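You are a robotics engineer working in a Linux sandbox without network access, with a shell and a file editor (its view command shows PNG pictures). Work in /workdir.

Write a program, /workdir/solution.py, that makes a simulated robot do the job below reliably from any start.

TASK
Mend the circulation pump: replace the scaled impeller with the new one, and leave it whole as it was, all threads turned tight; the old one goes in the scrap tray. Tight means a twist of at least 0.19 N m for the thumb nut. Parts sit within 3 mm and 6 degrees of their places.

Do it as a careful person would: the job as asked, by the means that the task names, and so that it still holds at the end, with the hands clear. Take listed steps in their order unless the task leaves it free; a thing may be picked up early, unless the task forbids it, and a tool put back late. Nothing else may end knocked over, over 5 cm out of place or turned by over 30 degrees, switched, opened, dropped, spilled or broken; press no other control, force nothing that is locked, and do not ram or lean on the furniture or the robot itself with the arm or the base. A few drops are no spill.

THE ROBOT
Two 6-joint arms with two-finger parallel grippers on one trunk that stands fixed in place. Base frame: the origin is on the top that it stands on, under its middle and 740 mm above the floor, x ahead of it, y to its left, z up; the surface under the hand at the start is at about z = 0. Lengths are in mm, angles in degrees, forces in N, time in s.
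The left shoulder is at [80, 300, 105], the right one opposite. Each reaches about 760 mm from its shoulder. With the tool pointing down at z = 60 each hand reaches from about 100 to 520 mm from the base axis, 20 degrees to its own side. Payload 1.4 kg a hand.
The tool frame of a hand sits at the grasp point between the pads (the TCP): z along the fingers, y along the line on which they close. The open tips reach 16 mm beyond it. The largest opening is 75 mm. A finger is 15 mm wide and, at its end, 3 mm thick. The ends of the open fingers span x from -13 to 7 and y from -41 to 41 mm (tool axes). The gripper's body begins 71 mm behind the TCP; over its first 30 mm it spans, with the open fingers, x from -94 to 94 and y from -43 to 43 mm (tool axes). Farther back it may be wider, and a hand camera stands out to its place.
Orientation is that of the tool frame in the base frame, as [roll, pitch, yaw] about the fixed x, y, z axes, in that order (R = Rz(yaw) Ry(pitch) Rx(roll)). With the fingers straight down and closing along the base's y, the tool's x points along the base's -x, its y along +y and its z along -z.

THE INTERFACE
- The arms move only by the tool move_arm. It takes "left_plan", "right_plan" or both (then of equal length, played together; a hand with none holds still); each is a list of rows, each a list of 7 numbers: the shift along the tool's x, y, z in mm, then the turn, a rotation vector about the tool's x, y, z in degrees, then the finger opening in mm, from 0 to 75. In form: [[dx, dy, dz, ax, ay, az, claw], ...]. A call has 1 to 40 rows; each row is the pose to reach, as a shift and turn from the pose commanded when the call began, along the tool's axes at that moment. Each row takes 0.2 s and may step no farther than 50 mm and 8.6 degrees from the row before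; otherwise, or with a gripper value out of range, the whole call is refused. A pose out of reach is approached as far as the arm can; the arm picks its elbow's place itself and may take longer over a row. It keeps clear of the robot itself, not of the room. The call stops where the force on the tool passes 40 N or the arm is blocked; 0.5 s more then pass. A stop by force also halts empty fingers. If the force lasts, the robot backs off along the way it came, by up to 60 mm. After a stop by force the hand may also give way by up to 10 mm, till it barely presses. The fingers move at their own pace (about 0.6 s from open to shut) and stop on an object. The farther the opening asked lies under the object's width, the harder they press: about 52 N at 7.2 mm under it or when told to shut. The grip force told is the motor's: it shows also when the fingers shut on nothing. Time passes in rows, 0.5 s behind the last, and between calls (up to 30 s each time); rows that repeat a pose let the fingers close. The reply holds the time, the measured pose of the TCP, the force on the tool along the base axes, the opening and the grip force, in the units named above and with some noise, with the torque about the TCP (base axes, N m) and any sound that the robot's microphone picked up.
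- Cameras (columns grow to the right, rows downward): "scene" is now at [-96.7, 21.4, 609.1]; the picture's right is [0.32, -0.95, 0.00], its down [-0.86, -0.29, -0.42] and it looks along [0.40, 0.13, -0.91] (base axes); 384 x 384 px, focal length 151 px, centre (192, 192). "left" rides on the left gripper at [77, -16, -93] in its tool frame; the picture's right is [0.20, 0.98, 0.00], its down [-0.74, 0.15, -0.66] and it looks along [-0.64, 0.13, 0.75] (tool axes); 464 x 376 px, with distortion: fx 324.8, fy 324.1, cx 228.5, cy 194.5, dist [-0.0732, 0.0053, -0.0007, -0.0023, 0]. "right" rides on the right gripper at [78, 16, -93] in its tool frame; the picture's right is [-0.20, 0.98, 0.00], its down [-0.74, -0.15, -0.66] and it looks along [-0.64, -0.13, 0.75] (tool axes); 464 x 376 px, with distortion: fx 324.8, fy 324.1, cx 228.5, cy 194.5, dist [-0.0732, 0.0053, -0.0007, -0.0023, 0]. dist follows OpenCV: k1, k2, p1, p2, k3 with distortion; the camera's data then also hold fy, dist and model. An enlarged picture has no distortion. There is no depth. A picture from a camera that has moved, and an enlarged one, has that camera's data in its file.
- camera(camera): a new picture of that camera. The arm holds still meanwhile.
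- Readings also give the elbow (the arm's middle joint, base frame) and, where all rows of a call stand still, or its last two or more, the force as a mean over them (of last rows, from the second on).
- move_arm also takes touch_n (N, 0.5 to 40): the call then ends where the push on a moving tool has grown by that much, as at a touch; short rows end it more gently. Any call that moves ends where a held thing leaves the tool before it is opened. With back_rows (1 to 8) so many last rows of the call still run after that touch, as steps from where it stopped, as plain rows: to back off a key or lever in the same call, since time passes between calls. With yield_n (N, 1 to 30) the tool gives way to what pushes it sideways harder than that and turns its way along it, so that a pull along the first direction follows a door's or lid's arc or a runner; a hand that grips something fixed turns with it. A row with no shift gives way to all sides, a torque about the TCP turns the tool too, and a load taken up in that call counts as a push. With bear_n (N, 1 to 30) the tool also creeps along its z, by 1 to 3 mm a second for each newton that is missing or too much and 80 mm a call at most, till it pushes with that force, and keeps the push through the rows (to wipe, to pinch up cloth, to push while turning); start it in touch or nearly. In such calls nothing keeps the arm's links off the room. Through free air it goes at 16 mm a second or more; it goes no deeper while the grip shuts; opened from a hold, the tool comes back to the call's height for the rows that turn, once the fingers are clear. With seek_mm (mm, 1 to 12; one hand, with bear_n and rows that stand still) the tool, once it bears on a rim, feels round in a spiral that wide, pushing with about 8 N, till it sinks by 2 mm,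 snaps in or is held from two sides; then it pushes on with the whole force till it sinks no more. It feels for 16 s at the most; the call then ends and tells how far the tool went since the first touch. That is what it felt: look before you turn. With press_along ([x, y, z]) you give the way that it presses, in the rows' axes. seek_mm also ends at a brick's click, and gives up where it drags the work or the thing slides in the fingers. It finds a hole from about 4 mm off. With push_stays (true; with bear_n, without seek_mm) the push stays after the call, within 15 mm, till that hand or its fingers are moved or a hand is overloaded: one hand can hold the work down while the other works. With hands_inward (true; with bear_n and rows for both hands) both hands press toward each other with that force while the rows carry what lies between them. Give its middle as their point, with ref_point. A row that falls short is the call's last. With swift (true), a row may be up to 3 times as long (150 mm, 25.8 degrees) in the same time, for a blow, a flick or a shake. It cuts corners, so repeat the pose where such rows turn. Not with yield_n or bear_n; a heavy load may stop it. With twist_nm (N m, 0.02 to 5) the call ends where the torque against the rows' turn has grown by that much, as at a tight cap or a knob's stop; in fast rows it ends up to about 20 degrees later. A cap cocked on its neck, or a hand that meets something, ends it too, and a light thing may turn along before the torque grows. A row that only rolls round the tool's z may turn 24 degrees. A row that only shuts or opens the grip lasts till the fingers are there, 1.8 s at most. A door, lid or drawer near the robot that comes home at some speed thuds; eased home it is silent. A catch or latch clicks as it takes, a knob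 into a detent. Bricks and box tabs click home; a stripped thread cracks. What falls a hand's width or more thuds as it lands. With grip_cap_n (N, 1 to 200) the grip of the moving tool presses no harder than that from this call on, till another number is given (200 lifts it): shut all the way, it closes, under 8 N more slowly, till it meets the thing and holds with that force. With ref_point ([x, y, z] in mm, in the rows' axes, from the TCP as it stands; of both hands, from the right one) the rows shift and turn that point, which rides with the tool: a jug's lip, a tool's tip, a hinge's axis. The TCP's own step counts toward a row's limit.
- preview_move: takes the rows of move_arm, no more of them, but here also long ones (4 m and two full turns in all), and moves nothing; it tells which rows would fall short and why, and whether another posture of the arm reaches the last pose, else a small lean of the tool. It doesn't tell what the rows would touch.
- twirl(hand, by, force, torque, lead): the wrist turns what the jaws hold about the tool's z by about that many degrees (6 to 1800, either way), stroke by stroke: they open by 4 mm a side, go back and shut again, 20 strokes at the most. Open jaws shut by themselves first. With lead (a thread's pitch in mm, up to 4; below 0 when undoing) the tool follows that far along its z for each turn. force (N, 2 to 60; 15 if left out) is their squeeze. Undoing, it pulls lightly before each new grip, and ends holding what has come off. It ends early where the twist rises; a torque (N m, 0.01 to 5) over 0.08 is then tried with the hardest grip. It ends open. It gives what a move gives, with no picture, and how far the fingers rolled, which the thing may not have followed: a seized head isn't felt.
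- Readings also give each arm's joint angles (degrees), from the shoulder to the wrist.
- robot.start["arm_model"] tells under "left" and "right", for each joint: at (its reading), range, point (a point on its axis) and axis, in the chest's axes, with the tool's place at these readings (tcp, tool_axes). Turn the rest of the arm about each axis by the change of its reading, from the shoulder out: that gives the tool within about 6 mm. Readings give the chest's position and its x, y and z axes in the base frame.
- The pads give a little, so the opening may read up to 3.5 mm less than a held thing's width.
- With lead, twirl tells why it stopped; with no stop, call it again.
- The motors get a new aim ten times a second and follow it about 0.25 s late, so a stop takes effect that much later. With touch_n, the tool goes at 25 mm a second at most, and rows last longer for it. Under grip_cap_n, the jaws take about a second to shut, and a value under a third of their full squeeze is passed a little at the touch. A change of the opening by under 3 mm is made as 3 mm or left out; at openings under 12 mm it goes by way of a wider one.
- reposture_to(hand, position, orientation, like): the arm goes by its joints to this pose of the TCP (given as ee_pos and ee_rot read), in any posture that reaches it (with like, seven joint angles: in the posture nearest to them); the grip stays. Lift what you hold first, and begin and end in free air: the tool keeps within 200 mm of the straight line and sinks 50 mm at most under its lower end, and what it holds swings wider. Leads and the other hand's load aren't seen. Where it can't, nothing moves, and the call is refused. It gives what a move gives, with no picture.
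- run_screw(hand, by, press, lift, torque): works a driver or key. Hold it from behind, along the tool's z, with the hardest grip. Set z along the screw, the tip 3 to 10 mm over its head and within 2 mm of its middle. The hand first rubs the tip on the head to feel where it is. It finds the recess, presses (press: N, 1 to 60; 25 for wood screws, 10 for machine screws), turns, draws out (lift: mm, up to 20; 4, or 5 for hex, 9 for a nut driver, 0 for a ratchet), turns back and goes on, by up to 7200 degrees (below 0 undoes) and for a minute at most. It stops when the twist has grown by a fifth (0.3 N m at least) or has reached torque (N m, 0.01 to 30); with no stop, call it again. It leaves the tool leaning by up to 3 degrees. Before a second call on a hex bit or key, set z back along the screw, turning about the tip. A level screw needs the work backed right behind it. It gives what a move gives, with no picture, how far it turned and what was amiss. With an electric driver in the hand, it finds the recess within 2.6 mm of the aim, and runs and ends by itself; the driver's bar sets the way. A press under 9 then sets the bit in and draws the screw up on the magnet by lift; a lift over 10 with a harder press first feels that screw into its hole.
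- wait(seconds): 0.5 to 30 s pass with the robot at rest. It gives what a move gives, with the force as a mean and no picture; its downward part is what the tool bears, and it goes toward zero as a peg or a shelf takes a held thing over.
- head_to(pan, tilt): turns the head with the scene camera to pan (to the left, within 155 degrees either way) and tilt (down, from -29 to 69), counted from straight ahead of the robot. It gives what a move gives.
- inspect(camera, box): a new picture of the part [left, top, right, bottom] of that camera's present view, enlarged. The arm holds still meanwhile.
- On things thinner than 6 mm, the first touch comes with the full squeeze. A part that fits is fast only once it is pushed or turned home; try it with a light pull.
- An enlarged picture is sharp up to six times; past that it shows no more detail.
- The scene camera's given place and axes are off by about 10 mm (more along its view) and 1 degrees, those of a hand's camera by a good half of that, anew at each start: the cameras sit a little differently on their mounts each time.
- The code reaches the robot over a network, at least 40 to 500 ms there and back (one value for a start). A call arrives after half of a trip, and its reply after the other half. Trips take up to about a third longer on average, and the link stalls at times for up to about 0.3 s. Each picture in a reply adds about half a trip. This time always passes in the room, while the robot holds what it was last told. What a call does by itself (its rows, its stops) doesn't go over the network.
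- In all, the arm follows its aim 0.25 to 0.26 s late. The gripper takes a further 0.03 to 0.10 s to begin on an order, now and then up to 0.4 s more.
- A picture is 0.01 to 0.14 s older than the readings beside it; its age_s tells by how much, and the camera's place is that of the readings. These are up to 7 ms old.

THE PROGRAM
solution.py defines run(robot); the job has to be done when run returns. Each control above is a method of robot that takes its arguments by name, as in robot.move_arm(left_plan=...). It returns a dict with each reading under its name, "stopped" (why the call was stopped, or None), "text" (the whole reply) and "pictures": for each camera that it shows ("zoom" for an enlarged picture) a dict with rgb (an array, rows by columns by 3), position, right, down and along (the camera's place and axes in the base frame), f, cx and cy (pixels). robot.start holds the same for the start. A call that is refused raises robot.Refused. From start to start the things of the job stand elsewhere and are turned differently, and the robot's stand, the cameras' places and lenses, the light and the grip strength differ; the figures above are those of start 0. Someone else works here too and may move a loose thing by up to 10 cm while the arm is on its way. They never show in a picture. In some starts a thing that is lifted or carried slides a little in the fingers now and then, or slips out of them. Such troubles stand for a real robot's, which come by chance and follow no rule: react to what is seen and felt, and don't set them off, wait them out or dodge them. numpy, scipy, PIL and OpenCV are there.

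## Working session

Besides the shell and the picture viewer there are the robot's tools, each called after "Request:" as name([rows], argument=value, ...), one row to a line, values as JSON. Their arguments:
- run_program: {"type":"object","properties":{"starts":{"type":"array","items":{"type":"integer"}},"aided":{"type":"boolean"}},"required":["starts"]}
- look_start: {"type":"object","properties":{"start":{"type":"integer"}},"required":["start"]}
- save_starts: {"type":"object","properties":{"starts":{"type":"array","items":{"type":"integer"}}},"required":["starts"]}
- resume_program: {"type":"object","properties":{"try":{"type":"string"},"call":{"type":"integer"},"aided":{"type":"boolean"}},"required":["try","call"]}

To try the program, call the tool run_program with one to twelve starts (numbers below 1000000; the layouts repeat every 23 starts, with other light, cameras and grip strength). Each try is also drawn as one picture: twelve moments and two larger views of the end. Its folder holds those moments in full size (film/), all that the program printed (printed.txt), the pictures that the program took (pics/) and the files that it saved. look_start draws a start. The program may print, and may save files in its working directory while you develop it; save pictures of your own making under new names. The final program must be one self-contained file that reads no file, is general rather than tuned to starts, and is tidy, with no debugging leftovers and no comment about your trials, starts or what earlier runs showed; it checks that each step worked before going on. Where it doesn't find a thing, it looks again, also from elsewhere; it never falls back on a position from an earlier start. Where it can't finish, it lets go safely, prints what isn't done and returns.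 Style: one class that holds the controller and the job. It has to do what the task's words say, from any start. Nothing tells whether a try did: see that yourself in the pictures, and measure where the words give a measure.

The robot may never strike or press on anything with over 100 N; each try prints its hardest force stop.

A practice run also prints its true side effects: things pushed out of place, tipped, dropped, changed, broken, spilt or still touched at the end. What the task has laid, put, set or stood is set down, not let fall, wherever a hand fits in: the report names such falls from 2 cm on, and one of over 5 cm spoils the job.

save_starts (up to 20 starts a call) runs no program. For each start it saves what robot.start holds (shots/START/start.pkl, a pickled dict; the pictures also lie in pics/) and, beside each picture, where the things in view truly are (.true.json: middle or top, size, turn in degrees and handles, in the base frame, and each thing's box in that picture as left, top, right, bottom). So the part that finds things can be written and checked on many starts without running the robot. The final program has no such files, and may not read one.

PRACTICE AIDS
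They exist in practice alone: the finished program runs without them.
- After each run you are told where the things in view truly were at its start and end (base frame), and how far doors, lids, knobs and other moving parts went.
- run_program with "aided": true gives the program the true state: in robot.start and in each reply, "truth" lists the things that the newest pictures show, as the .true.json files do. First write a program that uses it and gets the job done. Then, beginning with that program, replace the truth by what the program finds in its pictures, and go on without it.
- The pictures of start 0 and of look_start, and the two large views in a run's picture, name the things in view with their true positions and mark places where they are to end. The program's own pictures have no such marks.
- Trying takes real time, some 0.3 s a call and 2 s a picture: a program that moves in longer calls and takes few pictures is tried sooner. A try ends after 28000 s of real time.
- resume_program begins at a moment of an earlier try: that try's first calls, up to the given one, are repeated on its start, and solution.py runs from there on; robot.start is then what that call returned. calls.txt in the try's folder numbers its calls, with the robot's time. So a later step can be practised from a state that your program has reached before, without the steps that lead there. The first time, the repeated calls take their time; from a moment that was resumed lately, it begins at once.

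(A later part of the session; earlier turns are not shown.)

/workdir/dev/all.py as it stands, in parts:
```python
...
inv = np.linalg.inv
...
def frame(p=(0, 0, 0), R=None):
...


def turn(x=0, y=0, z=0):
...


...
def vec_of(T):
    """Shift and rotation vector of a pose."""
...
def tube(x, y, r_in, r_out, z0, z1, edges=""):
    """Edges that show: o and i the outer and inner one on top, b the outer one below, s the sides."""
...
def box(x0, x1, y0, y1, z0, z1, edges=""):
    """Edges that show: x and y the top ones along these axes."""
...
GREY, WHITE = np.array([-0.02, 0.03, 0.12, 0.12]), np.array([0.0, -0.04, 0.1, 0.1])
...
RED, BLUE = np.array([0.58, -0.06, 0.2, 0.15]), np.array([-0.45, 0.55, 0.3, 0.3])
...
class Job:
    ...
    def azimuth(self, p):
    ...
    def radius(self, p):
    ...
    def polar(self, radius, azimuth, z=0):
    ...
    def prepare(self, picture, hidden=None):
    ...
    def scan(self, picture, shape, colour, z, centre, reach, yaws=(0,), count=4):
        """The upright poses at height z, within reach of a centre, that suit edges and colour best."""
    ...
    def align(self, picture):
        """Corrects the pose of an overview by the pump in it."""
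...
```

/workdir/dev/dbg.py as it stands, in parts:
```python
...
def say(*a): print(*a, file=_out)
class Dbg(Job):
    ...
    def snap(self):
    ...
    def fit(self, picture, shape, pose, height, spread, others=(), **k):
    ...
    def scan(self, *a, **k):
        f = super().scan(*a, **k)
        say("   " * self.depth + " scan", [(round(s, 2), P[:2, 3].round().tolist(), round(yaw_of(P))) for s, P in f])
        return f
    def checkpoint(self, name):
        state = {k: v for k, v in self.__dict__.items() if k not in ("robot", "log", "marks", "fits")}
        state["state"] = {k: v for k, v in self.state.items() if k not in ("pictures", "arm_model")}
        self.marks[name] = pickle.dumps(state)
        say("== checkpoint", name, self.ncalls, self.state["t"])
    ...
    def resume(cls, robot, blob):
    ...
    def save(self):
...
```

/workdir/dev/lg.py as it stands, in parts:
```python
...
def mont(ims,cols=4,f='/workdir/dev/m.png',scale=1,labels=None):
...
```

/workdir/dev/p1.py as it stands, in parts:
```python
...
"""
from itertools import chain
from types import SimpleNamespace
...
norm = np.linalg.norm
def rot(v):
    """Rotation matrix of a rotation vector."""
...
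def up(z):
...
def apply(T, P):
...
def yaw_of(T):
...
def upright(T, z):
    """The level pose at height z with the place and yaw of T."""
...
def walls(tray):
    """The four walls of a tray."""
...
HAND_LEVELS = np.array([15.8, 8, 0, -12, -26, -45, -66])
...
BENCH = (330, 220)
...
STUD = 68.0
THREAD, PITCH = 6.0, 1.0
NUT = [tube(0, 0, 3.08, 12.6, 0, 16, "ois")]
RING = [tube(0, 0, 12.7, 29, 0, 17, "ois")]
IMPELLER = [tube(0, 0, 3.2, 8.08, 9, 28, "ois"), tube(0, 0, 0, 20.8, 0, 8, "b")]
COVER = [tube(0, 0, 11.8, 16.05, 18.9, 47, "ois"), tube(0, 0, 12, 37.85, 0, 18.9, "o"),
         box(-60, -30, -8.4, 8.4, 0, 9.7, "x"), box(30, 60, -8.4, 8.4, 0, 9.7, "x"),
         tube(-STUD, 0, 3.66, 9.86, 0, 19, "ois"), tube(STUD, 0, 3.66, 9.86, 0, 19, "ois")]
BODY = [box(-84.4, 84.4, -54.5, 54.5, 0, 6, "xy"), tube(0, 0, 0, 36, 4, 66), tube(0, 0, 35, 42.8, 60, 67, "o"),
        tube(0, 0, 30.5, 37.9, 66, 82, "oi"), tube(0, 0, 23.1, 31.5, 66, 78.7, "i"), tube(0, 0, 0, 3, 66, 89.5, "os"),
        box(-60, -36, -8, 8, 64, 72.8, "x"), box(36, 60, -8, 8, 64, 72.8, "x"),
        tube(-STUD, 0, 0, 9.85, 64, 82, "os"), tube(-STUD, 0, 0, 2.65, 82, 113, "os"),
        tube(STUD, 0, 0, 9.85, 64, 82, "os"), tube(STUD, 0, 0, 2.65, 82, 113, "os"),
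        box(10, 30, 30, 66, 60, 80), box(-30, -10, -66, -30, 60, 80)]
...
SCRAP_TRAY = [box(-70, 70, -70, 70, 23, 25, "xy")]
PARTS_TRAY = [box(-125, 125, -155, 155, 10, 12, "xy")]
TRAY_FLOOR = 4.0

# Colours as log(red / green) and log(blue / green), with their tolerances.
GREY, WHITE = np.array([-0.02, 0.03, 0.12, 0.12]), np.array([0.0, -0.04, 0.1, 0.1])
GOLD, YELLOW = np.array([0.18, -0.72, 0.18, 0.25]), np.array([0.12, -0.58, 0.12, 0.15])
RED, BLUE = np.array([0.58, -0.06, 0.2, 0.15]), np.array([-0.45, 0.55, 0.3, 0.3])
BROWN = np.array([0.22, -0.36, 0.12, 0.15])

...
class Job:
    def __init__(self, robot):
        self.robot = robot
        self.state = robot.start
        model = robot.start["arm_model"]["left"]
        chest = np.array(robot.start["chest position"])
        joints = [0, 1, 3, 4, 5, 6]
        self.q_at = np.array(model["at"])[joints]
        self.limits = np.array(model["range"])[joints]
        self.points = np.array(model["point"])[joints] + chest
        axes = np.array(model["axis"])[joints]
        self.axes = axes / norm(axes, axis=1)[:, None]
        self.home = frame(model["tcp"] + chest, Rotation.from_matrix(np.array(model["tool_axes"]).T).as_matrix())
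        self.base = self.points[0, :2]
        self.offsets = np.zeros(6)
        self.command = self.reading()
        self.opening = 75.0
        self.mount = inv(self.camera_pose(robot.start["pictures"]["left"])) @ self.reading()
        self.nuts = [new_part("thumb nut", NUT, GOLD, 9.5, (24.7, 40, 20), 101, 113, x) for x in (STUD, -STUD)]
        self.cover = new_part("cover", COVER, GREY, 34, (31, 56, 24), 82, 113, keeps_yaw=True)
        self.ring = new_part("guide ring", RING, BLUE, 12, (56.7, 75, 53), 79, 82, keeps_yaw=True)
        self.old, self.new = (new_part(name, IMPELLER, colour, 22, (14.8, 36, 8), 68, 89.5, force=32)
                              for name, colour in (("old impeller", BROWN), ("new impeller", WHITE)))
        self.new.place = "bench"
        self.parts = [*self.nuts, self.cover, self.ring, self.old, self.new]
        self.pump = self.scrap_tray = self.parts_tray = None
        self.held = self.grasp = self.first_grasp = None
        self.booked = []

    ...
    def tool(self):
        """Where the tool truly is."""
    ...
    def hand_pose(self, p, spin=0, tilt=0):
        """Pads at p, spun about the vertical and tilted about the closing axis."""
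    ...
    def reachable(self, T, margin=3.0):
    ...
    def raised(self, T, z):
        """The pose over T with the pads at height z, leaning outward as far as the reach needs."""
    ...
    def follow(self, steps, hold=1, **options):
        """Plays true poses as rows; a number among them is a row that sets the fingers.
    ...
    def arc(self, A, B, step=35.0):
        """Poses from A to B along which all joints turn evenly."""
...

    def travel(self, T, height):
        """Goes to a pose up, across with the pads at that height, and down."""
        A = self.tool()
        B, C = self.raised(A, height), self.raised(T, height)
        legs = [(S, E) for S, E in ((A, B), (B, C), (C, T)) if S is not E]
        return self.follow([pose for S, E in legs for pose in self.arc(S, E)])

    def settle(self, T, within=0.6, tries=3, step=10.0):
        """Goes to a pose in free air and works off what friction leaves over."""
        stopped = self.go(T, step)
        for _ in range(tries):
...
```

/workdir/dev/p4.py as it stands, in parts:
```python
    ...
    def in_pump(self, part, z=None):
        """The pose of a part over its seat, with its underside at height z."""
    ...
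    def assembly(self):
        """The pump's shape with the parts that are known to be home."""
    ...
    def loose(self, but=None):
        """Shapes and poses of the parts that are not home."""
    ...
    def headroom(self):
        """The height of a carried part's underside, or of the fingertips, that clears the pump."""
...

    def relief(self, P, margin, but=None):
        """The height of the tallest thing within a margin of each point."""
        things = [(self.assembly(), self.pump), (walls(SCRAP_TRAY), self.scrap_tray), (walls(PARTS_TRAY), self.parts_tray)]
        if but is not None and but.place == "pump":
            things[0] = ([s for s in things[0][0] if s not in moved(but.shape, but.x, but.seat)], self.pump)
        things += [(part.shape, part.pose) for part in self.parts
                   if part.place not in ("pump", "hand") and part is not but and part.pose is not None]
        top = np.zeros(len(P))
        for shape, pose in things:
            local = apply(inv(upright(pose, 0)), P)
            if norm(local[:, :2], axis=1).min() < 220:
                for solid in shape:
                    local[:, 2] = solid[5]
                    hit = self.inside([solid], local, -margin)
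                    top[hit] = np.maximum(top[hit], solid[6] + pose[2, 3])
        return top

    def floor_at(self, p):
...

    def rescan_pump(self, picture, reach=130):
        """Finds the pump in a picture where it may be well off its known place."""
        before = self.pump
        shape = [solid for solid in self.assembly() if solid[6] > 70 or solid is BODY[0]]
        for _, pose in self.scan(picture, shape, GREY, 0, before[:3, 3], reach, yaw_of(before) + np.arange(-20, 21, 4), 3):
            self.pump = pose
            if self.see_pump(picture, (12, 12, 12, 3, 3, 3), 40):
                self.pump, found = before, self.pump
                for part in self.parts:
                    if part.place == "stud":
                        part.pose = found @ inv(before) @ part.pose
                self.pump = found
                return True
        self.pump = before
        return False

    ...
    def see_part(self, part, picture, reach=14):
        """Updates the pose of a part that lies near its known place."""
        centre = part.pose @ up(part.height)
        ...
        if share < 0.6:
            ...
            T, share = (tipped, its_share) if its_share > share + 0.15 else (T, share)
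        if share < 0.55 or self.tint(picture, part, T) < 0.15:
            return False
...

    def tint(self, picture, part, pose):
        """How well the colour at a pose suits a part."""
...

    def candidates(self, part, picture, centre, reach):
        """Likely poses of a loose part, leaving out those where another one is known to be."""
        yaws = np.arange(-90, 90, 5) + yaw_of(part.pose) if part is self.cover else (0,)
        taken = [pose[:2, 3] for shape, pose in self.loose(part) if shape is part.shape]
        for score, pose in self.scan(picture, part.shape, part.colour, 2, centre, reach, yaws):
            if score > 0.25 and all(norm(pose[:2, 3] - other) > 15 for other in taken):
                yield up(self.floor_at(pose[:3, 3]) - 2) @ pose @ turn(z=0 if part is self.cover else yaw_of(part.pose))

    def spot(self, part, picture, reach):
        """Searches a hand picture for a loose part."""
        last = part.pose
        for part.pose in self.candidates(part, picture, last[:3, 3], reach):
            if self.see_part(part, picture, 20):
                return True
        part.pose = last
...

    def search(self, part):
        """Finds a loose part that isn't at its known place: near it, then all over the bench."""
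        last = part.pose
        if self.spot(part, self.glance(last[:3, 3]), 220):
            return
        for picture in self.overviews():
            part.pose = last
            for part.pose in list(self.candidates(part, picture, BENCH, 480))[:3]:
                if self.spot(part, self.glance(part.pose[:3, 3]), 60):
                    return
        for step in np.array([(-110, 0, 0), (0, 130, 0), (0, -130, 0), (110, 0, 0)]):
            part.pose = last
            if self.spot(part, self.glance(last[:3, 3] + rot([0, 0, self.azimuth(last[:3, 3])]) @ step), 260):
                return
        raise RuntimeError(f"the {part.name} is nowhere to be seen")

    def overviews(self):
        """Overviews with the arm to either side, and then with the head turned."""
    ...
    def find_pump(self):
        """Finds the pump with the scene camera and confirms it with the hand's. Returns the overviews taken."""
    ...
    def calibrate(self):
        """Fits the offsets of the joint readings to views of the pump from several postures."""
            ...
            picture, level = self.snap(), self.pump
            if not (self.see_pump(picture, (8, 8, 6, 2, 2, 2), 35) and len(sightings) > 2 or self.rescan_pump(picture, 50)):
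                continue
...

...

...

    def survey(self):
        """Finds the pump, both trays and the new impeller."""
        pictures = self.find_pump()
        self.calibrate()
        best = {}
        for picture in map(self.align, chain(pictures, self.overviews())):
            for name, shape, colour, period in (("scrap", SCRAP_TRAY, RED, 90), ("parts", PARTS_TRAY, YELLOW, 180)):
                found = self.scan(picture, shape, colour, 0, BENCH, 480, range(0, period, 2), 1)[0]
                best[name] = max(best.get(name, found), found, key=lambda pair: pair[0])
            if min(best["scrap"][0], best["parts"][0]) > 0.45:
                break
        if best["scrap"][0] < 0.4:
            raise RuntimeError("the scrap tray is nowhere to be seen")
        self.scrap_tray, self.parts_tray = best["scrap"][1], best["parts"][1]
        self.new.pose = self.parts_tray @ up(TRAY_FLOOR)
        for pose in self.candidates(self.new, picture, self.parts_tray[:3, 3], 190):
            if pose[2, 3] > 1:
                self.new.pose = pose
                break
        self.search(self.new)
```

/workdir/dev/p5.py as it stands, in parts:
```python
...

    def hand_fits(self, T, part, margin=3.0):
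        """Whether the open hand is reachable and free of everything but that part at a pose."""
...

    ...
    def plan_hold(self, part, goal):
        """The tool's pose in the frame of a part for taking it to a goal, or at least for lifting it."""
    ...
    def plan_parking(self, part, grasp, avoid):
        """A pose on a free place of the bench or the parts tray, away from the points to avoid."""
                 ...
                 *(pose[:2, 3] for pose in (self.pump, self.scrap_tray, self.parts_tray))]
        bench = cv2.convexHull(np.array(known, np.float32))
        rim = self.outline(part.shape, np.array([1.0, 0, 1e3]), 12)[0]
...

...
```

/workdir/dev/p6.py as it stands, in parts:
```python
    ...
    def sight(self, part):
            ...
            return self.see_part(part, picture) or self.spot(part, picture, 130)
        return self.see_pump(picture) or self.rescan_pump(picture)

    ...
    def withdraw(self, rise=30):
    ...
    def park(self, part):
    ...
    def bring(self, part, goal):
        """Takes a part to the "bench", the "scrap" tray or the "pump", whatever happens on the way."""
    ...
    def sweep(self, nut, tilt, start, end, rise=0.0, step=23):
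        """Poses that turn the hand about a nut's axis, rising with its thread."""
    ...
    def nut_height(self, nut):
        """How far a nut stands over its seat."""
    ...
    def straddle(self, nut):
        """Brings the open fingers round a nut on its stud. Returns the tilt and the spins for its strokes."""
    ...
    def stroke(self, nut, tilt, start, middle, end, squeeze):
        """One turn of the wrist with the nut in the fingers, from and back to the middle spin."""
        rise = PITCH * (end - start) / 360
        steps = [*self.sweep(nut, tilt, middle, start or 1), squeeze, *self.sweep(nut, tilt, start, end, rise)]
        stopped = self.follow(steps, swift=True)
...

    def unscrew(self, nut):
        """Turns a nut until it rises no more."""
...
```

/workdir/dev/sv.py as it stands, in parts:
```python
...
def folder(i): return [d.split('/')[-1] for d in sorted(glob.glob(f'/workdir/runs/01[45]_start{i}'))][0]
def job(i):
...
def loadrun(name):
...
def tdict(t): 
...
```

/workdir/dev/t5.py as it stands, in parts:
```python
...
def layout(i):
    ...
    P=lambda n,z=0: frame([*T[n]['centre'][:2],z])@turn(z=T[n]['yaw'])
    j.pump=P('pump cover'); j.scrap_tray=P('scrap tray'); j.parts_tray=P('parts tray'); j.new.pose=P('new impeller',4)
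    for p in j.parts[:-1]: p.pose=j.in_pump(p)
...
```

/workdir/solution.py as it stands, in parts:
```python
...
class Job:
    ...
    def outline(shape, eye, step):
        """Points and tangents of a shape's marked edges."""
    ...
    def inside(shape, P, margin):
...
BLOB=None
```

View /workdir/dev/m.png

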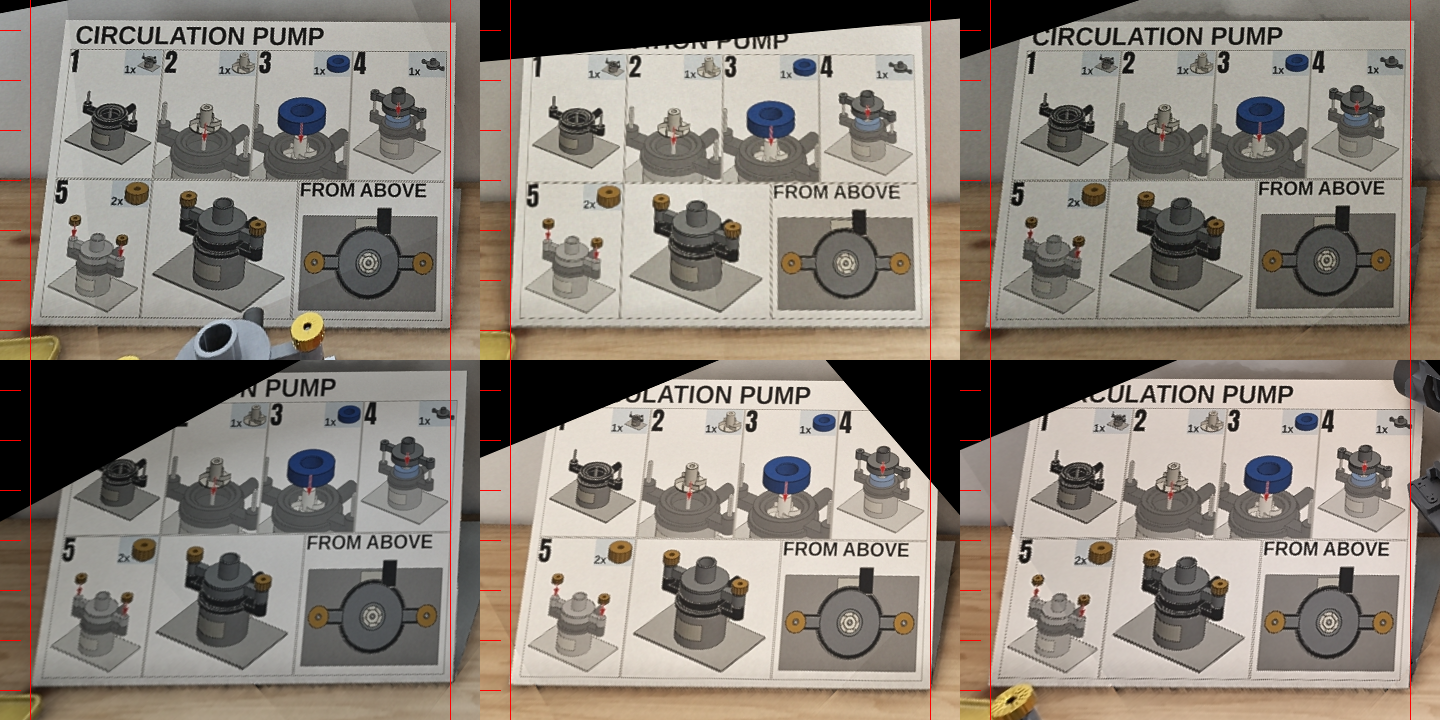

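```bash
cd /workdir/dev; python t6.py 30; cp m.png m2.png; cat > t7.py <<'E'
from sv import *
import time
LEAF=[box(-210,210,-96+z*.577,-96+z*.577+.1,z-1,z,'x') for z in (2,120,228,262)]
for i in range(int(sys.argv[1]),int(sys.argv[2])):
    j=job(i); L,o=loadrun(folder(i)); p=[x for x in o if x['cam']=='overview'][0]; T=tdict(p['truth']); pic=j.prepare(p['pic'])
    j.pump=frame([*T['pump cover']['centre'][:2],0])@turn(z=T['pump cover']['yaw']); pic=j.align(pic)
    t=T['leaflet']; P=frame([*t['centre'][:2],0])@turn(z=t['yaw']); t0=time.time()
    f=j.scan(pic,LEAF,WHITE,0,j.pump[:3,3]*1.0+[200,-50,0],330,range(-170,-40,2),2)
    print(i,[(round(s,2),vec_of(inv(P)@Q)[[0,1,5]].round().tolist()) for s,Q in f],'%.0fs'%(time.time()-t0),flush=True)
E
export OMP_NUM_THREADS=1; (python t7.py 0 12 > a.txt &  python t7.py 12 23 > b.txt; wait); cat a.txt b.txt
```

```text
0 [(0.37, [-184.0, -481.0, -19.0]), (0.36, [-75.0, -516.0, -19.0])] 4s
1 [(0.44, [4.0, 4.0, 1.0]), (0.42, [-250.0, -474.0, -3.0])] 4s
2 [(0.42, [-7.0, 3.0, 1.0]), (0.35, [109.0, 3.0, 1.0])] 4s
3 [(0.39, [-4.0, 7.0, 1.0]), (0.37, [110.0, 11.0, 3.0])] 4s
4 [(0.53, [8.0, 4.0, 1.0]), (0.4, [-106.0, 3.0, 1.0])] 4s
5 [(0.45, [31.0, 3.0, 1.0]), (0.39, [146.0, 4.0, 1.0])] 4s
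6 [(0.35, [23.0, 4.0, 1.0]), (0.3, [139.0, 7.0, 1.0])] 4s
7 [(0.61, [-8.0, 5.0, 0.0]), (0.52, [110.0, 5.0, 0.0])] 4s
8 [(0.52, [11.0, 4.0, 1.0]), (0.43, [126.0, 6.0, 1.0])] 4s
9 [(0.29, [-122.0, -93.0, -80.0]), (0.28, [-192.0, 1.0, -76.0])] 4s
10 [(0.54, [1.0, 2.0, -1.0]), (0.43, [120.0, -1.0, -1.0])] 4s
11 [(0.43, [-6.0, 4.0, 1.0]), (0.37, [109.0, 6.0, 1.0])] 4s
12 [(0.43, [-26.0, 4.0, 0.0]), (0.35, [88.0, 3.0, 0.0])] 4s
13 [(0.31, [22.0, 5.0, 1.0]), (0.25, [136.0, 6.0, 1.0])] 4s
14 [(0.48, [1.0, 11.0, 1.0]), (0.36, [-120.0, 10.0, 1.0])] 4s
15 [(0.28, [-120.0, -207.0, 2.0]), (0.26, [74.0, -269.0, -2.0])] 4s
16 [(0.54, [-6.0, 7.0, 0.0]), (0.49, [-122.0, 3.0, 0.0])] 4s
17 [(0.47, [-16.0, -1.0, 1.0]), (0.39, [-170.0, -682.0, 29.0])] 4s
18 [(0.28, [124.0, -148.0, -1.0]), (0.28, [28.0, 5.0, 1.0])] 4s
19 [(0.39, [20.0, 8.0, 1.0]), (0.33, [136.0, 11.0, 1.0])] 4s
20 [(0.5, [-3.0, 3.0, 0.0]), (0.41, [112.0, 2.0, 0.0])] 4s
21 [(0.34, [31.0, 6.0, 3.0]), (0.32, [88.0, -144.0, 1.0])] 4s
22 [(0.31, [52.0, 4.0, 1.0]), (0.3, [100.0, -146.0, -1.0])] 4s
```

View /workdir/dev/m2.png

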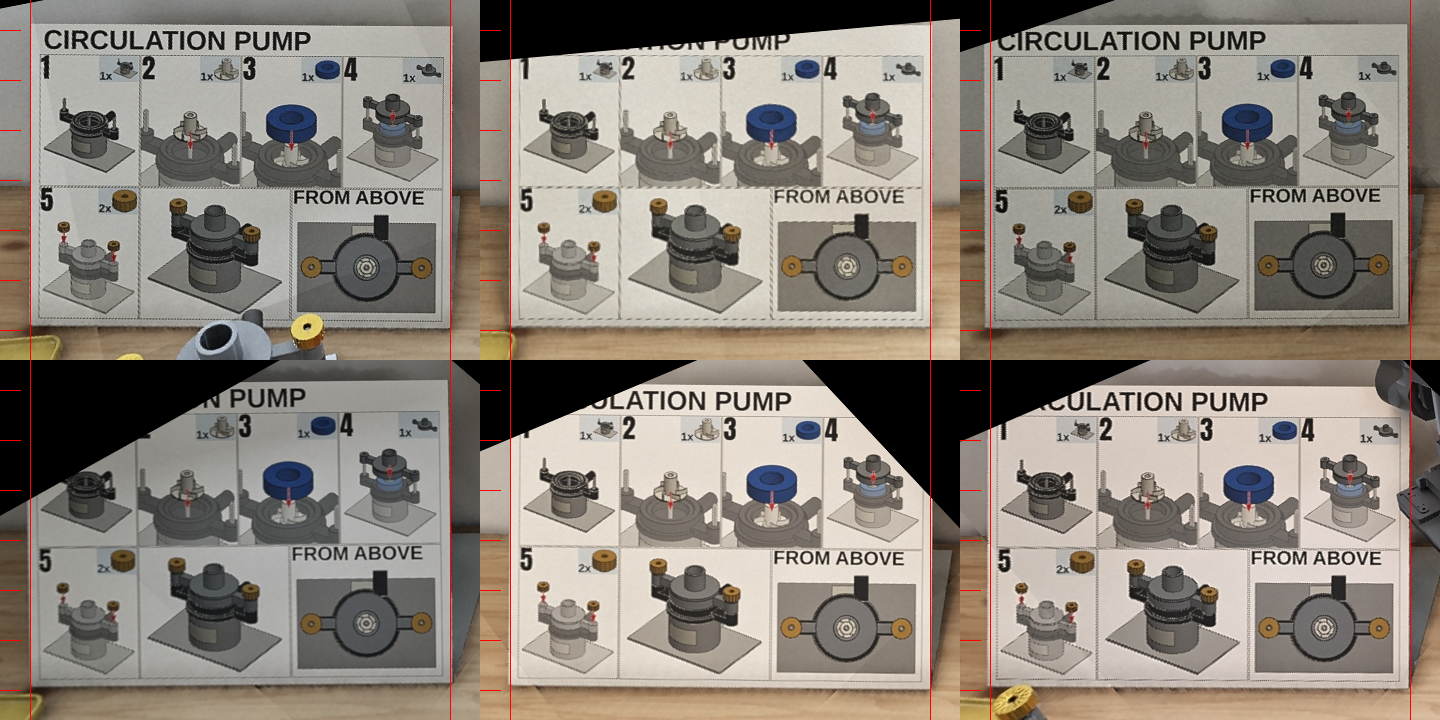

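```bash
cd /workdir/dev; cat > t7.py <<'E'
from sv import *
import time
LEAF=[box(x0,x1,-94+z*.577,-94+z*.577+.1,z-1,z,'x') for x0,x1,z in ((-210,210,2),(-200,200,9),(-200,200,124),(-200,200,237),(-210,210,263),(58,198,93.5))]
PAPER=np.array([0,-.04,.15,.1])
for i in range(int(sys.argv[1]),int(sys.argv[2])):
    j=job(i); L,o=loadrun(folder(i)); p=[x for x in o if x['cam']=='overview'][0]; T=tdict(p['truth']); pic=j.prepare(p['pic'])
    j.pump=frame([*T['pump cover']['centre'][:2],0])@turn(z=T['pump cover']['yaw']); pic=j.align(pic)
    t=T['leaflet']; P=frame([*t['centre'][:2],0])@turn(z=t['yaw']); t0=time.time()
    c=j.polar(j.radius(j.pump[:3,3])+260,j.azimuth(j.pump[:3,3]))
    f=j.scan(pic,LEAF,PAPER,0,c,260,range(-170,-40,2),3)
    B=j.scan(pic,[tube(0,0,0,22,0,1,'o')],BLUE,179,c,300,(0,),2)
    print(i,(P[:2,3]-c[:2]).round(),[(round(s,2),vec_of(inv(P)@Q)[[0,1,5]].round().tolist()) for s,Q in f],[(round(s,2),(inv(P)@Q)[:2,3].round().tolist()) for s,Q in B],'%.0fs'%(time.time()-t0),flush=True)
E
export OMP_NUM_THREADS=1; (python t7.py 0 12 > a.txt &  python t7.py 12 23 > b.txt; wait); cat a.txt b.txt
```

```text
0 [ -11. -204.] [(0.44, [5.0, 3.0, -1.0]), (0.39, [-148.0, -495.0, -17.0]), (0.31, [-110.0, 5.0, -1.0])] [(0.76, [43.0, 22.0]), (0.52, [50.0, 12.0])] 3s
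1 [-100.  -97.] [(0.61, [-6.0, -1.0, -1.0]), (0.47, [111.0, -1.0, -1.0]), (0.45, [-122.0, 1.0, -1.0])] [(0.68, [41.0, 16.0]), (0.58, [48.0, 6.0])] 3s
2 [54. -2.] [(0.62, [-4.0, -2.0, 1.0]), (0.46, [115.0, 1.0, 1.0]), (0.42, [-119.0, -3.0, 1.0])] [(0.62, [37.0, 17.0]), (0.52, [41.0, 97.0])] 3s
3 [ -91. -202.] [(0.56, [-5.0, 2.0, 1.0]), (0.34, [-119.0, 1.0, 1.0]), (0.3, [93.0, -143.0, 1.0])] [(0.59, [38.0, 19.0]), (0.52, [45.0, 9.0])] 3s
4 [ -32. -279.] [(0.66, [-30.0, -2.0, 1.0]), (0.45, [-146.0, -2.0, 1.0]), (0.31, [42.0, -148.0, 1.0])] [(0.18, [36.0, -18.0]), (0.11, [28.0, -1.0])] 3s
5 [ -48. -101.] [(0.66, [2.0, -1.0, -1.0]), (0.57, [117.0, -2.0, -1.0]), (0.4, [-112.0, 1.0, -1.0])] [(0.61, [42.0, 13.0]), (0.5, [43.0, 88.0])] 3s
6 [-106. -103.] [(0.46, [-5.0, -2.0, 1.0]), (0.38, [113.0, -1.0, -1.0]), (0.27, [43.0, -155.0, 1.0])] [(0.64, [39.0, 16.0]), (0.53, [46.0, 7.0])] 3s
7 [-54.  78.] [(0.79, [2.0, -0.0, 0.0]), (0.58, [120.0, -0.0, 0.0]), (0.58, [-118.0, 2.0, 0.0])] [(0.8, [48.0, 18.0]), (0.5, [62.0, 102.0])] 3s
8 [ -19. -135.] [(0.72, [-4.0, -0.0, 1.0]), (0.57, [112.0, -0.0, -1.0]), (0.48, [-119.0, -2.0, 1.0])] [(0.59, [41.0, 14.0]), (0.52, [51.0, 7.0])] 3s
9 [162. 106.] [(0.46, [-0.0, 2.0, 0.0]), (0.36, [120.0, 2.0, 0.0]), (0.33, [-152.0, 46.0, -76.0])] [(0.87, [52.0, 18.0]), (0.4, [100.0, 124.0])] 3s
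10 [ -48. -241.] [(0.76, [-2.0, -2.0, -1.0]), (0.53, [-117.0, -1.0, -1.0]), (0.32, [30.0, -185.0, -25.0])] [(0.58, [50.0, 5.0]), (0.51, [40.0, 12.0])] 3s
11 [-86. -74.] [(0.61, [-2.0, -1.0, 1.0]), (0.49, [113.0, 0.0, -1.0]), (0.42, [-116.0, 0.0, 1.0])] [(0.62, [38.0, 18.0]), (0.5, [48.0, 8.0])] 3s
12 [ -67. -162.] [(0.58, [-2.0, -1.0, 0.0]), (0.44, [-118.0, 1.0, 0.0]), (0.42, [114.0, -3.0, -2.0])] [(0.65, [45.0, 17.0]), (0.48, [52.0, 7.0])] 3s
13 [ -92. -130.] [(0.47, [-2.0, -1.0, 1.0]), (0.43, [113.0, -0.0, -1.0]), (0.31, [-116.0, -0.0, 1.0])] [(0.55, [42.0, 17.0]), (0.43, [49.0, 7.0])] 3s
14 [ -53. -387.] [(0.35, [-197.0, 0.0, 1.0]), (0.26, [-26.0, -146.0, -1.0]), (0.22, [65.0, -228.0, -25.0])] [(0.09, [-125.0, -26.0]), (0.08, [-99.0, -32.0])] 3s
15 [104. 129.] [(0.34, [1.0, 4.0, 0.0]), (0.26, [389.0, -330.0, 46.0]), (0.25, [73.0, -216.0, -6.0])] [(0.88, [49.0, 22.0]), (0.35, [49.0, -4.0])] 3s
16 [  54. -202.] [(0.78, [-2.0, 2.0, 0.0]), (0.55, [-116.0, -2.0, 0.0]), (0.37, [-460.0, -310.0, -16.0])] [(0.76, [42.0, 20.0]), (0.48, [50.0, 104.0])] 3s
17 [   2. -332.] [(0.48, [-98.0, -4.0, -1.0]), (0.29, [-235.0, -600.0, 17.0]), (0.28, [35.0, -148.0, 1.0])] [(0.1, [81.0, -160.0]), (0.09, [-123.0, -30.0])] 3s
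18 [-24. -98.] [(0.4, [1.0, -4.0, 1.0]), (0.34, [123.0, -1.0, -1.0]), (0.27, [238.0, -8.0, -3.0])] [(0.61, [45.0, 17.0]), (0.48, [52.0, 7.0])] 3s
19 [ -47. -200.] [(0.5, [-4.0, 2.0, 1.0]), (0.29, [-119.0, 1.0, 1.0]), (0.28, [127.0, -42.0, -25.0])] [(0.61, [38.0, 22.0]), (0.52, [45.0, 12.0])] 3s
20 [-81. -59.] [(0.73, [-5.0, -1.0, 0.0]), (0.54, [109.0, -2.0, 0.0]), (0.5, [-120.0, -1.0, 0.0])] [(0.6, [40.0, 15.0]), (0.48, [47.0, 5.0])] 3s
21 [-36. -87.] [(0.48, [-6.0, -1.0, 1.0]), (0.37, [114.0, 3.0, 1.0]), (0.28, [228.0, 13.0, 5.0])] [(0.59, [37.0, 17.0]), (0.51, [47.0, 10.0])] 3s
22 [  -0. -188.] [(0.44, [7.0, -4.0, 1.0]), (0.27, [78.0, -216.0, -27.0]), (0.25, [-107.0, 0.0, -1.0])] [(0.57, [41.0, 16.0]), (0.5, [48.0, 6.0])] 3s
```

```bash
cd /workdir/dev; cat > ed.py <<'E'
import re
def sub(f,a,b,n=1):
    s=open(f).read(); assert s.count(a)>=1,(f,a[:60]); assert n==0 or s.count(a)==n,(f,s.count(a),a[:60]); open(f,'w').write(s.replace(a,b))
def method(f,name,new):
    s=open(f).read(); m=re.search(r'(    @staticmethod\n)?    def %s\(.*?(?=^    def |^    @static|^    # ----|^def |\Z)'%name,s,re.S|re.M); assert m,(f,name)
    open(f,'w').write(s[:m.start()]+(new.strip('\n')+'\n\n' if new else '')+s[m.end():])
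E
python - <<'E'
from ed import *
sub('p1.py','TRAY_FLOOR = 4.0\n','''TRAY_FLOOR = 4.0
LEAFLET = [box(-215, 215, 0.577 * z - 107, 96, 0, z) for z in range(22, 270, 22)]
LEAFLET_LINES = [box(left, 200, 0.577 * z - 94, 0.577 * z - 93.9, z - 1, z, "x")
                 for left, z in ((-200, 2), (-200, 9), (58, 93.5), (-200, 124), (-200, 237), (-200, 263))]
''')
sub('p1.py','BROWN = np.array([0.22, -0.36, 0.12, 0.15])','BROWN, PAPER = np.array([0.22, -0.36, 0.12, 0.15]), np.array([0.0, -0.04, 0.15, 0.1])')
sub('p1.py','self.pump = self.scrap_tray = self.parts_tray = None','self.pump = self.scrap_tray = self.parts_tray = self.leaflet = None')
method('p1.py','travel','''
    def travel(self, T, height):
        """Goes to a pose up, across with the pads at that height, and down. It draws in to pass the leaflet."""
        A = self.tool()
        B, C = self.raised(A, height), self.raised(T, height)
        stops = [A, B, C, T]
        if self.leaflet is not None and not all(self.hand_clear(U, self.opening) for U in self.arc(B, C)[1:-2]):
            stops[2:2] = [self.hand_pose(self.polar(260, self.azimuth(U[:3, 3]), height)) for U in (B, C)]
        return self.follow([pose for S, E in zip(stops, stops[1:]) if S is not E for pose in self.arc(S, E)])
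''')
method('p4.py','relief','''
    def relief(self, P, margin, but=None):
        """The height of the tallest thing within a margin of each point."""
        things = [(BODY, self.pump), (walls(SCRAP_TRAY), self.scrap_tray), (walls(PARTS_TRAY), self.parts_tray), (LEAFLET, self.leaflet)]
        things += [(part.shape, part.pose) for part in self.parts if part.place != "hand" and part is not but]
        top = np.zeros(len(P))
        for shape, pose in things:
            if pose is not None and norm(P[:, :2] - pose[:2, 3], axis=1).min() < 280:
                local = apply(inv(upright(pose, 0)), P)
                for solid in shape:
                    local[:, 2] = solid[5]
                    hit = self.inside([solid], local, -margin)
                    top[hit] = np.maximum(top[hit], solid[6] + pose[2, 3])
        return top
''')
method('p4.py','rescan_pump','''
    def rescan_pump(self, picture, reach=130):
        """Finds the pump in a picture where it may be well off its known place."""
        before = self.pump
        shape = [solid for solid in self.assembly() if solid[6] > 70 or solid is BODY[0]]
        for _, pose in self.scan(picture, shape, GREY, 0, before[:3, 3], reach, yaw_of(before) + np.arange(-20, 21, 4), 3):
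            self.move_pump(pose)
            if self.see_pump(picture, (12, 12, 12, 3, 3, 3), 40):
                return True
        self.move_pump(before)
        return False
''')
method('p4.py','see_pump','''
    def move_pump(self, pose):
        for part in self.parts:
            if part.place in ("pump", "stud") and part.pose is not None:
                part.pose = pose @ inv(self.pump) @ part.pose
        self.pump = pose

    def see_pump(self, picture, spread=(4, 4, 3, 0.3, 0.3, 1), reach=16):
        """Updates the pump's pose, and with it that of the parts on it."""
        centre = self.pump @ up(90)
        T, share = self.fit(picture, self.assembly(), upright(centre, centre[2, 3]) @ up(-90), 90, spread, self.loose(),
                            reach=reach, depths=np.arange(-spread[2], spread[2] + 1, 3), yaws=(0,) if reach < 30 else (-3, 0, 3))
        if share > 0.45:
            self.move_pump(T)
        return share > 0.45
''')
sub('p4.py','if share < 0.55 or self.tint(picture, part, T) < 0.15:','if share < 0.58 or self.tint(picture, part, T) < 0.15:')
method('p4.py','candidates','''
    def candidates(self, part, picture, centre, reach):
        """Likely poses of a loose part, leaving out those where something else is known to be."""
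        yaw = yaw_of(part.pose)
        taken = [pose[:2, 3] for shape, pose in self.loose(part) if shape is part.shape]
        poses = []
        for score, pose in self.scan(picture, part.shape, part.colour, 2, centre, reach,
                                     yaw + (np.arange(-90, 90, 5) if part is self.cover else np.zeros(1)), 12):
            sightline = np.linspace(apply(pose, (0, 0, part.height)), picture["pose"][:3, 3], 80)
            if (score > 0.25 and all(norm(pose[:2, 3] - other) > 15 for other in taken) and
                    (self.relief(sightline, 0, part) < sightline[:, 2] + 10).all()):
                poses.append(up(self.floor_at(pose[:3, 3]) - 2) @ pose)
        return poses[:3]
''')
method('p4.py','glance','''
    def glance(self, p, back=50):
        """A picture of a place, taken from over the pump's height and that far short of it."""
        z = self.headroom() + 20
        for radius in np.r_[np.clip(self.radius(p) - back, 190, 480):189:-20]:
            T = self.raised(self.hand_pose(self.polar(radius, self.azimuth(p), 20)), z)
            if self.hand_clear(T, 75, margin=6):
                break
        self.opening = 75
        self.travel(T, z)
        return self.snap()
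''')
method('p4.py','search','''
    def search(self, part):
        """Finds a loose part that isn't at its known place: near it, then all over the bench."""
        last = part.pose
        p = last[:3, 3]
        sideways = rot([0, 0, self.azimuth(p)])[:, 1] * 120
        near = ((self.glance(p + side * sideways, back), p, 230) for side, back in ((0, 70), (0, 170), (1, 90), (-1, 90)))
        wide = ((self.align(picture), BENCH, 480) for picture in self.overviews())
        for picture, centre, reach in chain(near, wide):
            for part.pose in self.candidates(part, picture, centre, reach):
                if self.spot(part, self.glance(part.pose[:3, 3]), 50):
                    return
            part.pose = last
        raise RuntimeError(f"the {part.name} is nowhere to be seen")
''')
sub('p4.py','if not (self.see_pump(picture, (8, 8, 6, 2, 2, 2), 35) and len(sightings) > 2 or self.rescan_pump(picture, 50)):','if not (self.see_pump(picture, (8, 8, 6, 2, 2, 2), 35) or self.rescan_pump(picture, 50)):')
method('p4.py','survey','''
    def survey(self):
        """Finds the pump, both trays, the leaflet and the new impeller."""
        pictures = self.find_pump()
        self.calibrate()
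        things = ((SCRAP_TRAY, RED, range(0, 90, 2)), (PARTS_TRAY, YELLOW, range(0, 180, 2)), (LEAFLET_LINES, PAPER, range(-180, 0, 2)))
        best = [(0, None)] * len(things)
        for picture in map(self.align, chain(pictures, self.overviews())):
            for k, (shape, colour, yaws) in enumerate(things):
                found = self.scan(picture, shape, colour, 0, BENCH, 480, yaws)
                if shape is LEAFLET_LINES:
                    found = [(score, pose) for score, pose in found if apply(inv(pose), self.pump[:3, 3])[1] < -120]
                best[k] = max([best[k], *found], key=lambda pair: pair[0])
            if best[0][0] > 0.5 and best[1][0] > 0.3:
                break
        else:
            raise RuntimeError("a tray is nowhere to be seen")
        self.scrap_tray, self.parts_tray, self.leaflet = (pose if score > 0.28 else None for score, pose in best)
        self.new.pose = self.parts_tray @ up(TRAY_FLOOR)
        on_tray = [pose for pose in self.candidates(self.new, picture, self.parts_tray[:3, 3], 190) if pose[2, 3] > 1]
        self.new.pose = (on_tray + [self.new.pose])[0]
        if not self.spot(self.new, self.glance(self.new.pose[:3, 3]), 60):
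            self.search(self.new)
''')
method('p5.py','hand_fits','''
    def hand_clear(self, T, opening, but=None, margin=3.0):
        """Whether the hand at a pose is free of everything but that part."""
        back = np.interp(HAND_LEVELS, [-66, -21, 15], [-70, -37, -7])
        thick = np.interp(HAND_LEVELS, [-66, -26, 16], [25, 13, 3])
        fingers = apply(T, [(x, side * (opening / 2 + y), z) for z, far, t in zip(HAND_LEVELS, back, thick)
                            for x in np.linspace(far, 6, 5) for y in (0, t) for side in (-1, 1)])
        body = apply(T, [(x, y, -71) for x in np.linspace(-94, 94, 11) for y in np.linspace(-43, 43, 5)])
        return ((fingers[:, 2] > self.relief(fingers, 1 + margin, but)).all() and
                (body[:, 2] > self.relief(body, 5 + 3 * margin, but) + 2 * margin).all())

    def hand_fits(self, T, part, margin=3.0):
        return self.reachable(T, margin) and self.hand_clear(T, part.gape, part, margin)
''')
sub('p5.py','''        bench = cv2.convexHull''','''        if self.leaflet is not None:
            known += [apply(self.leaflet, (x, -130, 0))[:2] for x in (-200, 200)]
        bench = cv2.convexHull''')
sub('p6.py','start or 1','start')
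E
cat > p7.py <<'E'
    def tighten(self, nut, tilt, middle, squeeze):
        """Turns a nut in small steps until it takes the twist or the fingers slip on it. Returns the peak twist."""
        self.follow([squeeze])
        peak, spin = 0, middle
        while peak < TIGHT and spin > middle - 42:
            self.follow(self.sweep(nut, tilt, spin, spin - 6), hold=2)
            peak, spin = max(peak, self.state["left_moment"][2]), spin - 6
        self.follow([nut.gape, *self.sweep(nut, tilt, spin, middle)], swift=True)
        return float(peak)

    def screw(self, nut):
        """Runs a nut down its thread and turns it tight. The fingers slip on it before the thread can suffer."""
        tilt, low, middle, high = self.straddle(nut)
        middle = max(middle, low + 45)
        self.follow([*self.sweep(nut, tilt, middle - 1, middle), nut.squeeze])
        squeeze = nut.width - np.clip((nut.width - nut.squeeze) * 33 / self.state["left_gripper_force"], 2.5, 8)
        self.follow([nut.gape])
        height = self.nut_height(nut)
        for _ in range(int(2 * THREAD / PITCH * 360 / (high - low))):
            self.stroke(nut, tilt, high, middle, low, squeeze)
            before, height = height, self.nut_height(nut)
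            if height < 0.6 and before < (high - low) / 360 * PITCH:
                if self.tighten(nut, tilt, middle, squeeze) >= TIGHT:
                    nut.place, nut.pose = "pump", self.in_pump(nut)
                    return self.withdraw()
                squeeze -= 0.7
        raise RuntimeError("a thumb nut doesn't come tight")

    # ---- the job

    def book_cover(self):
        """Keeps the nuts off the place that the cover will need."""
        pose = self.plan_parking(self.cover, inv(self.plan_hold(self.cover, "bench")), [])
        self.booked = list(apply(pose, self.outline(COVER, np.array([1.0, 0, 1e3]), 12)[0]))

    def remove(self, nut):
        self.book_cover()
        self.unscrew(nut)
        self.bring(nut, "bench")
        self.booked = []

    def fasten(self, nut):
        self.bring(nut, "pump")
        self.screw(nut)

    def steps(self):
        yield "finding the things", self.survey
        for nut in self.nuts:
            yield "taking off a thumb nut", partial(self.remove, nut)
        for part in (self.cover, self.ring):
            yield f"taking off the {part.name}", partial(self.bring, part, "bench")
        yield "scrapping the old impeller", partial(self.bring, self.old, "scrap")
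        for part in (self.new, self.ring, self.cover):
            yield f"fitting the {part.name}", partial(self.bring, part, "pump")
        for nut in self.nuts:
            yield "tightening a thumb nut", partial(self.fasten, nut)

    def stand_clear(self):
        """Puts down what is held and takes the hand out of the way."""
        if self.held is not None:
            self.park(self.held)
        self.withdraw()
        self.travel(self.hand_pose(self.polar(240, 60, 160)), 160)

    def work(self):
        steps = list(self.steps())
        for k, (_, step) in enumerate(steps):
            try:
                step()
            except (RuntimeError, self.robot.Refused) as trouble:
                print(f"Stopped: {trouble}. Not done: {', '.join(name for name, _ in steps[k:])}.")
                break
        self.stand_clear()


E
python - <<'E'
from ed import *
sub('p1.py','from itertools import chain','from functools import partial\nfrom itertools import chain')
sub('p1.py','THREAD, PITCH = 6.0, 1.0\n','THREAD, PITCH = 6.0, 1.0\nTIGHT = 0.3\n')
sub('dbg.py','''    def checkpoint(self''','''    def steps(self):
        for k, (name, step) in enumerate(super().steps()):
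            def f(k=k, step=step):
                self.stage = k; self.checkpoint("s%d" % k); step()
            if k >= getattr(self, "stage", 0): yield name, f
    def checkpoint(self''')
sub('dbg.py','''for s, P in f])''','''for s, P in f[:4]])''')
E
cat > e11.py <<'E'
def run(robot):
    j=Dbg.resume(robot,BLOB) if BLOB else Dbg(robot)
    try: j.work()
    except Exception:
        import traceback; say(traceback.format_exc()); print('CRASH',traceback.format_exc()[-300:])
    finally: j.save()
E
python - <<'E'
from ed import *
sub('t5.py',"; j.new.pose=","; j.leaflet=P('leaflet'); j.new.pose=")
E
export OMP_NUM_THREADS=1; (python t5.py 0 12 > a.txt &  python t5.py 12 23 > b.txt; wait); cat a.txt b.txt | grep -i "fail\|relay\|^20\|^11\|^ 6"; python -c "
from lg import *
mont([cv2.imread(f'/tmp/pl{i}.png') for i in range(23)],6,scale=.7)"; python build.py p1+p2+p3+p4+p5+p6+p7+dbg+e11; python -m pyflakes ../solution.py 2>&1 | head
```

```text
 6 r394  (6, -115, 115) (6, -90, 90) |thu s   0 t12 > r285 s  -0 t12 |thu s   0 t12 > r225 s   0 t12 |cov s   0 t18 > r270 s   0 t18 |gui s   0 t 6 > r270 s   0 t 6 |old s   0 t12 > r347 s   0 t12
       |new r213 s   0 t 0 > s   0 t 0 |gui r300 s   0 t 0 > s   0 t 0 |cov r300 s  30 t 0 > s  30 t 0 |thu r240 s   0 t 0 > s  45 t 0 FAIL the thumb nut is out of the hand's reach 2s
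11 r388  (12, -80, 80) (0, -115, 115) |thu s   0 t12 > r285 s  30 t12 |thu s   0 t 6 > r345 s   0 t 6 |cov s  15 t12 > r255 s  30 t12 |gui s   0 t 6 > r435 s  30 t 6 |old s   0 t12 > r368 s   0 t12
       |new r568 s   0 t30 > RELAY |gui r195 s   0 t 0 > s   0 t 0 |cov r330 s  75 t 6 > s  75 t 6 |thu r270 s   0 t 0 > s   0 t 0 |thu r345 s   0 t12 > s  60 t12 2s
20 r394  (0, -115, 115) (18, -65, 65) |thu s   0 t 6 > r270 s -60 t 6 |thu s   0 t18 > r240 s   0 t18 |cov s -45 t18 > r270 s  60 t18 |gui s   0 t 6 > r210 s -30 t 6 |old s   0 t12 > r368 s   0 t12
python3.13: No module named pyflakes
```

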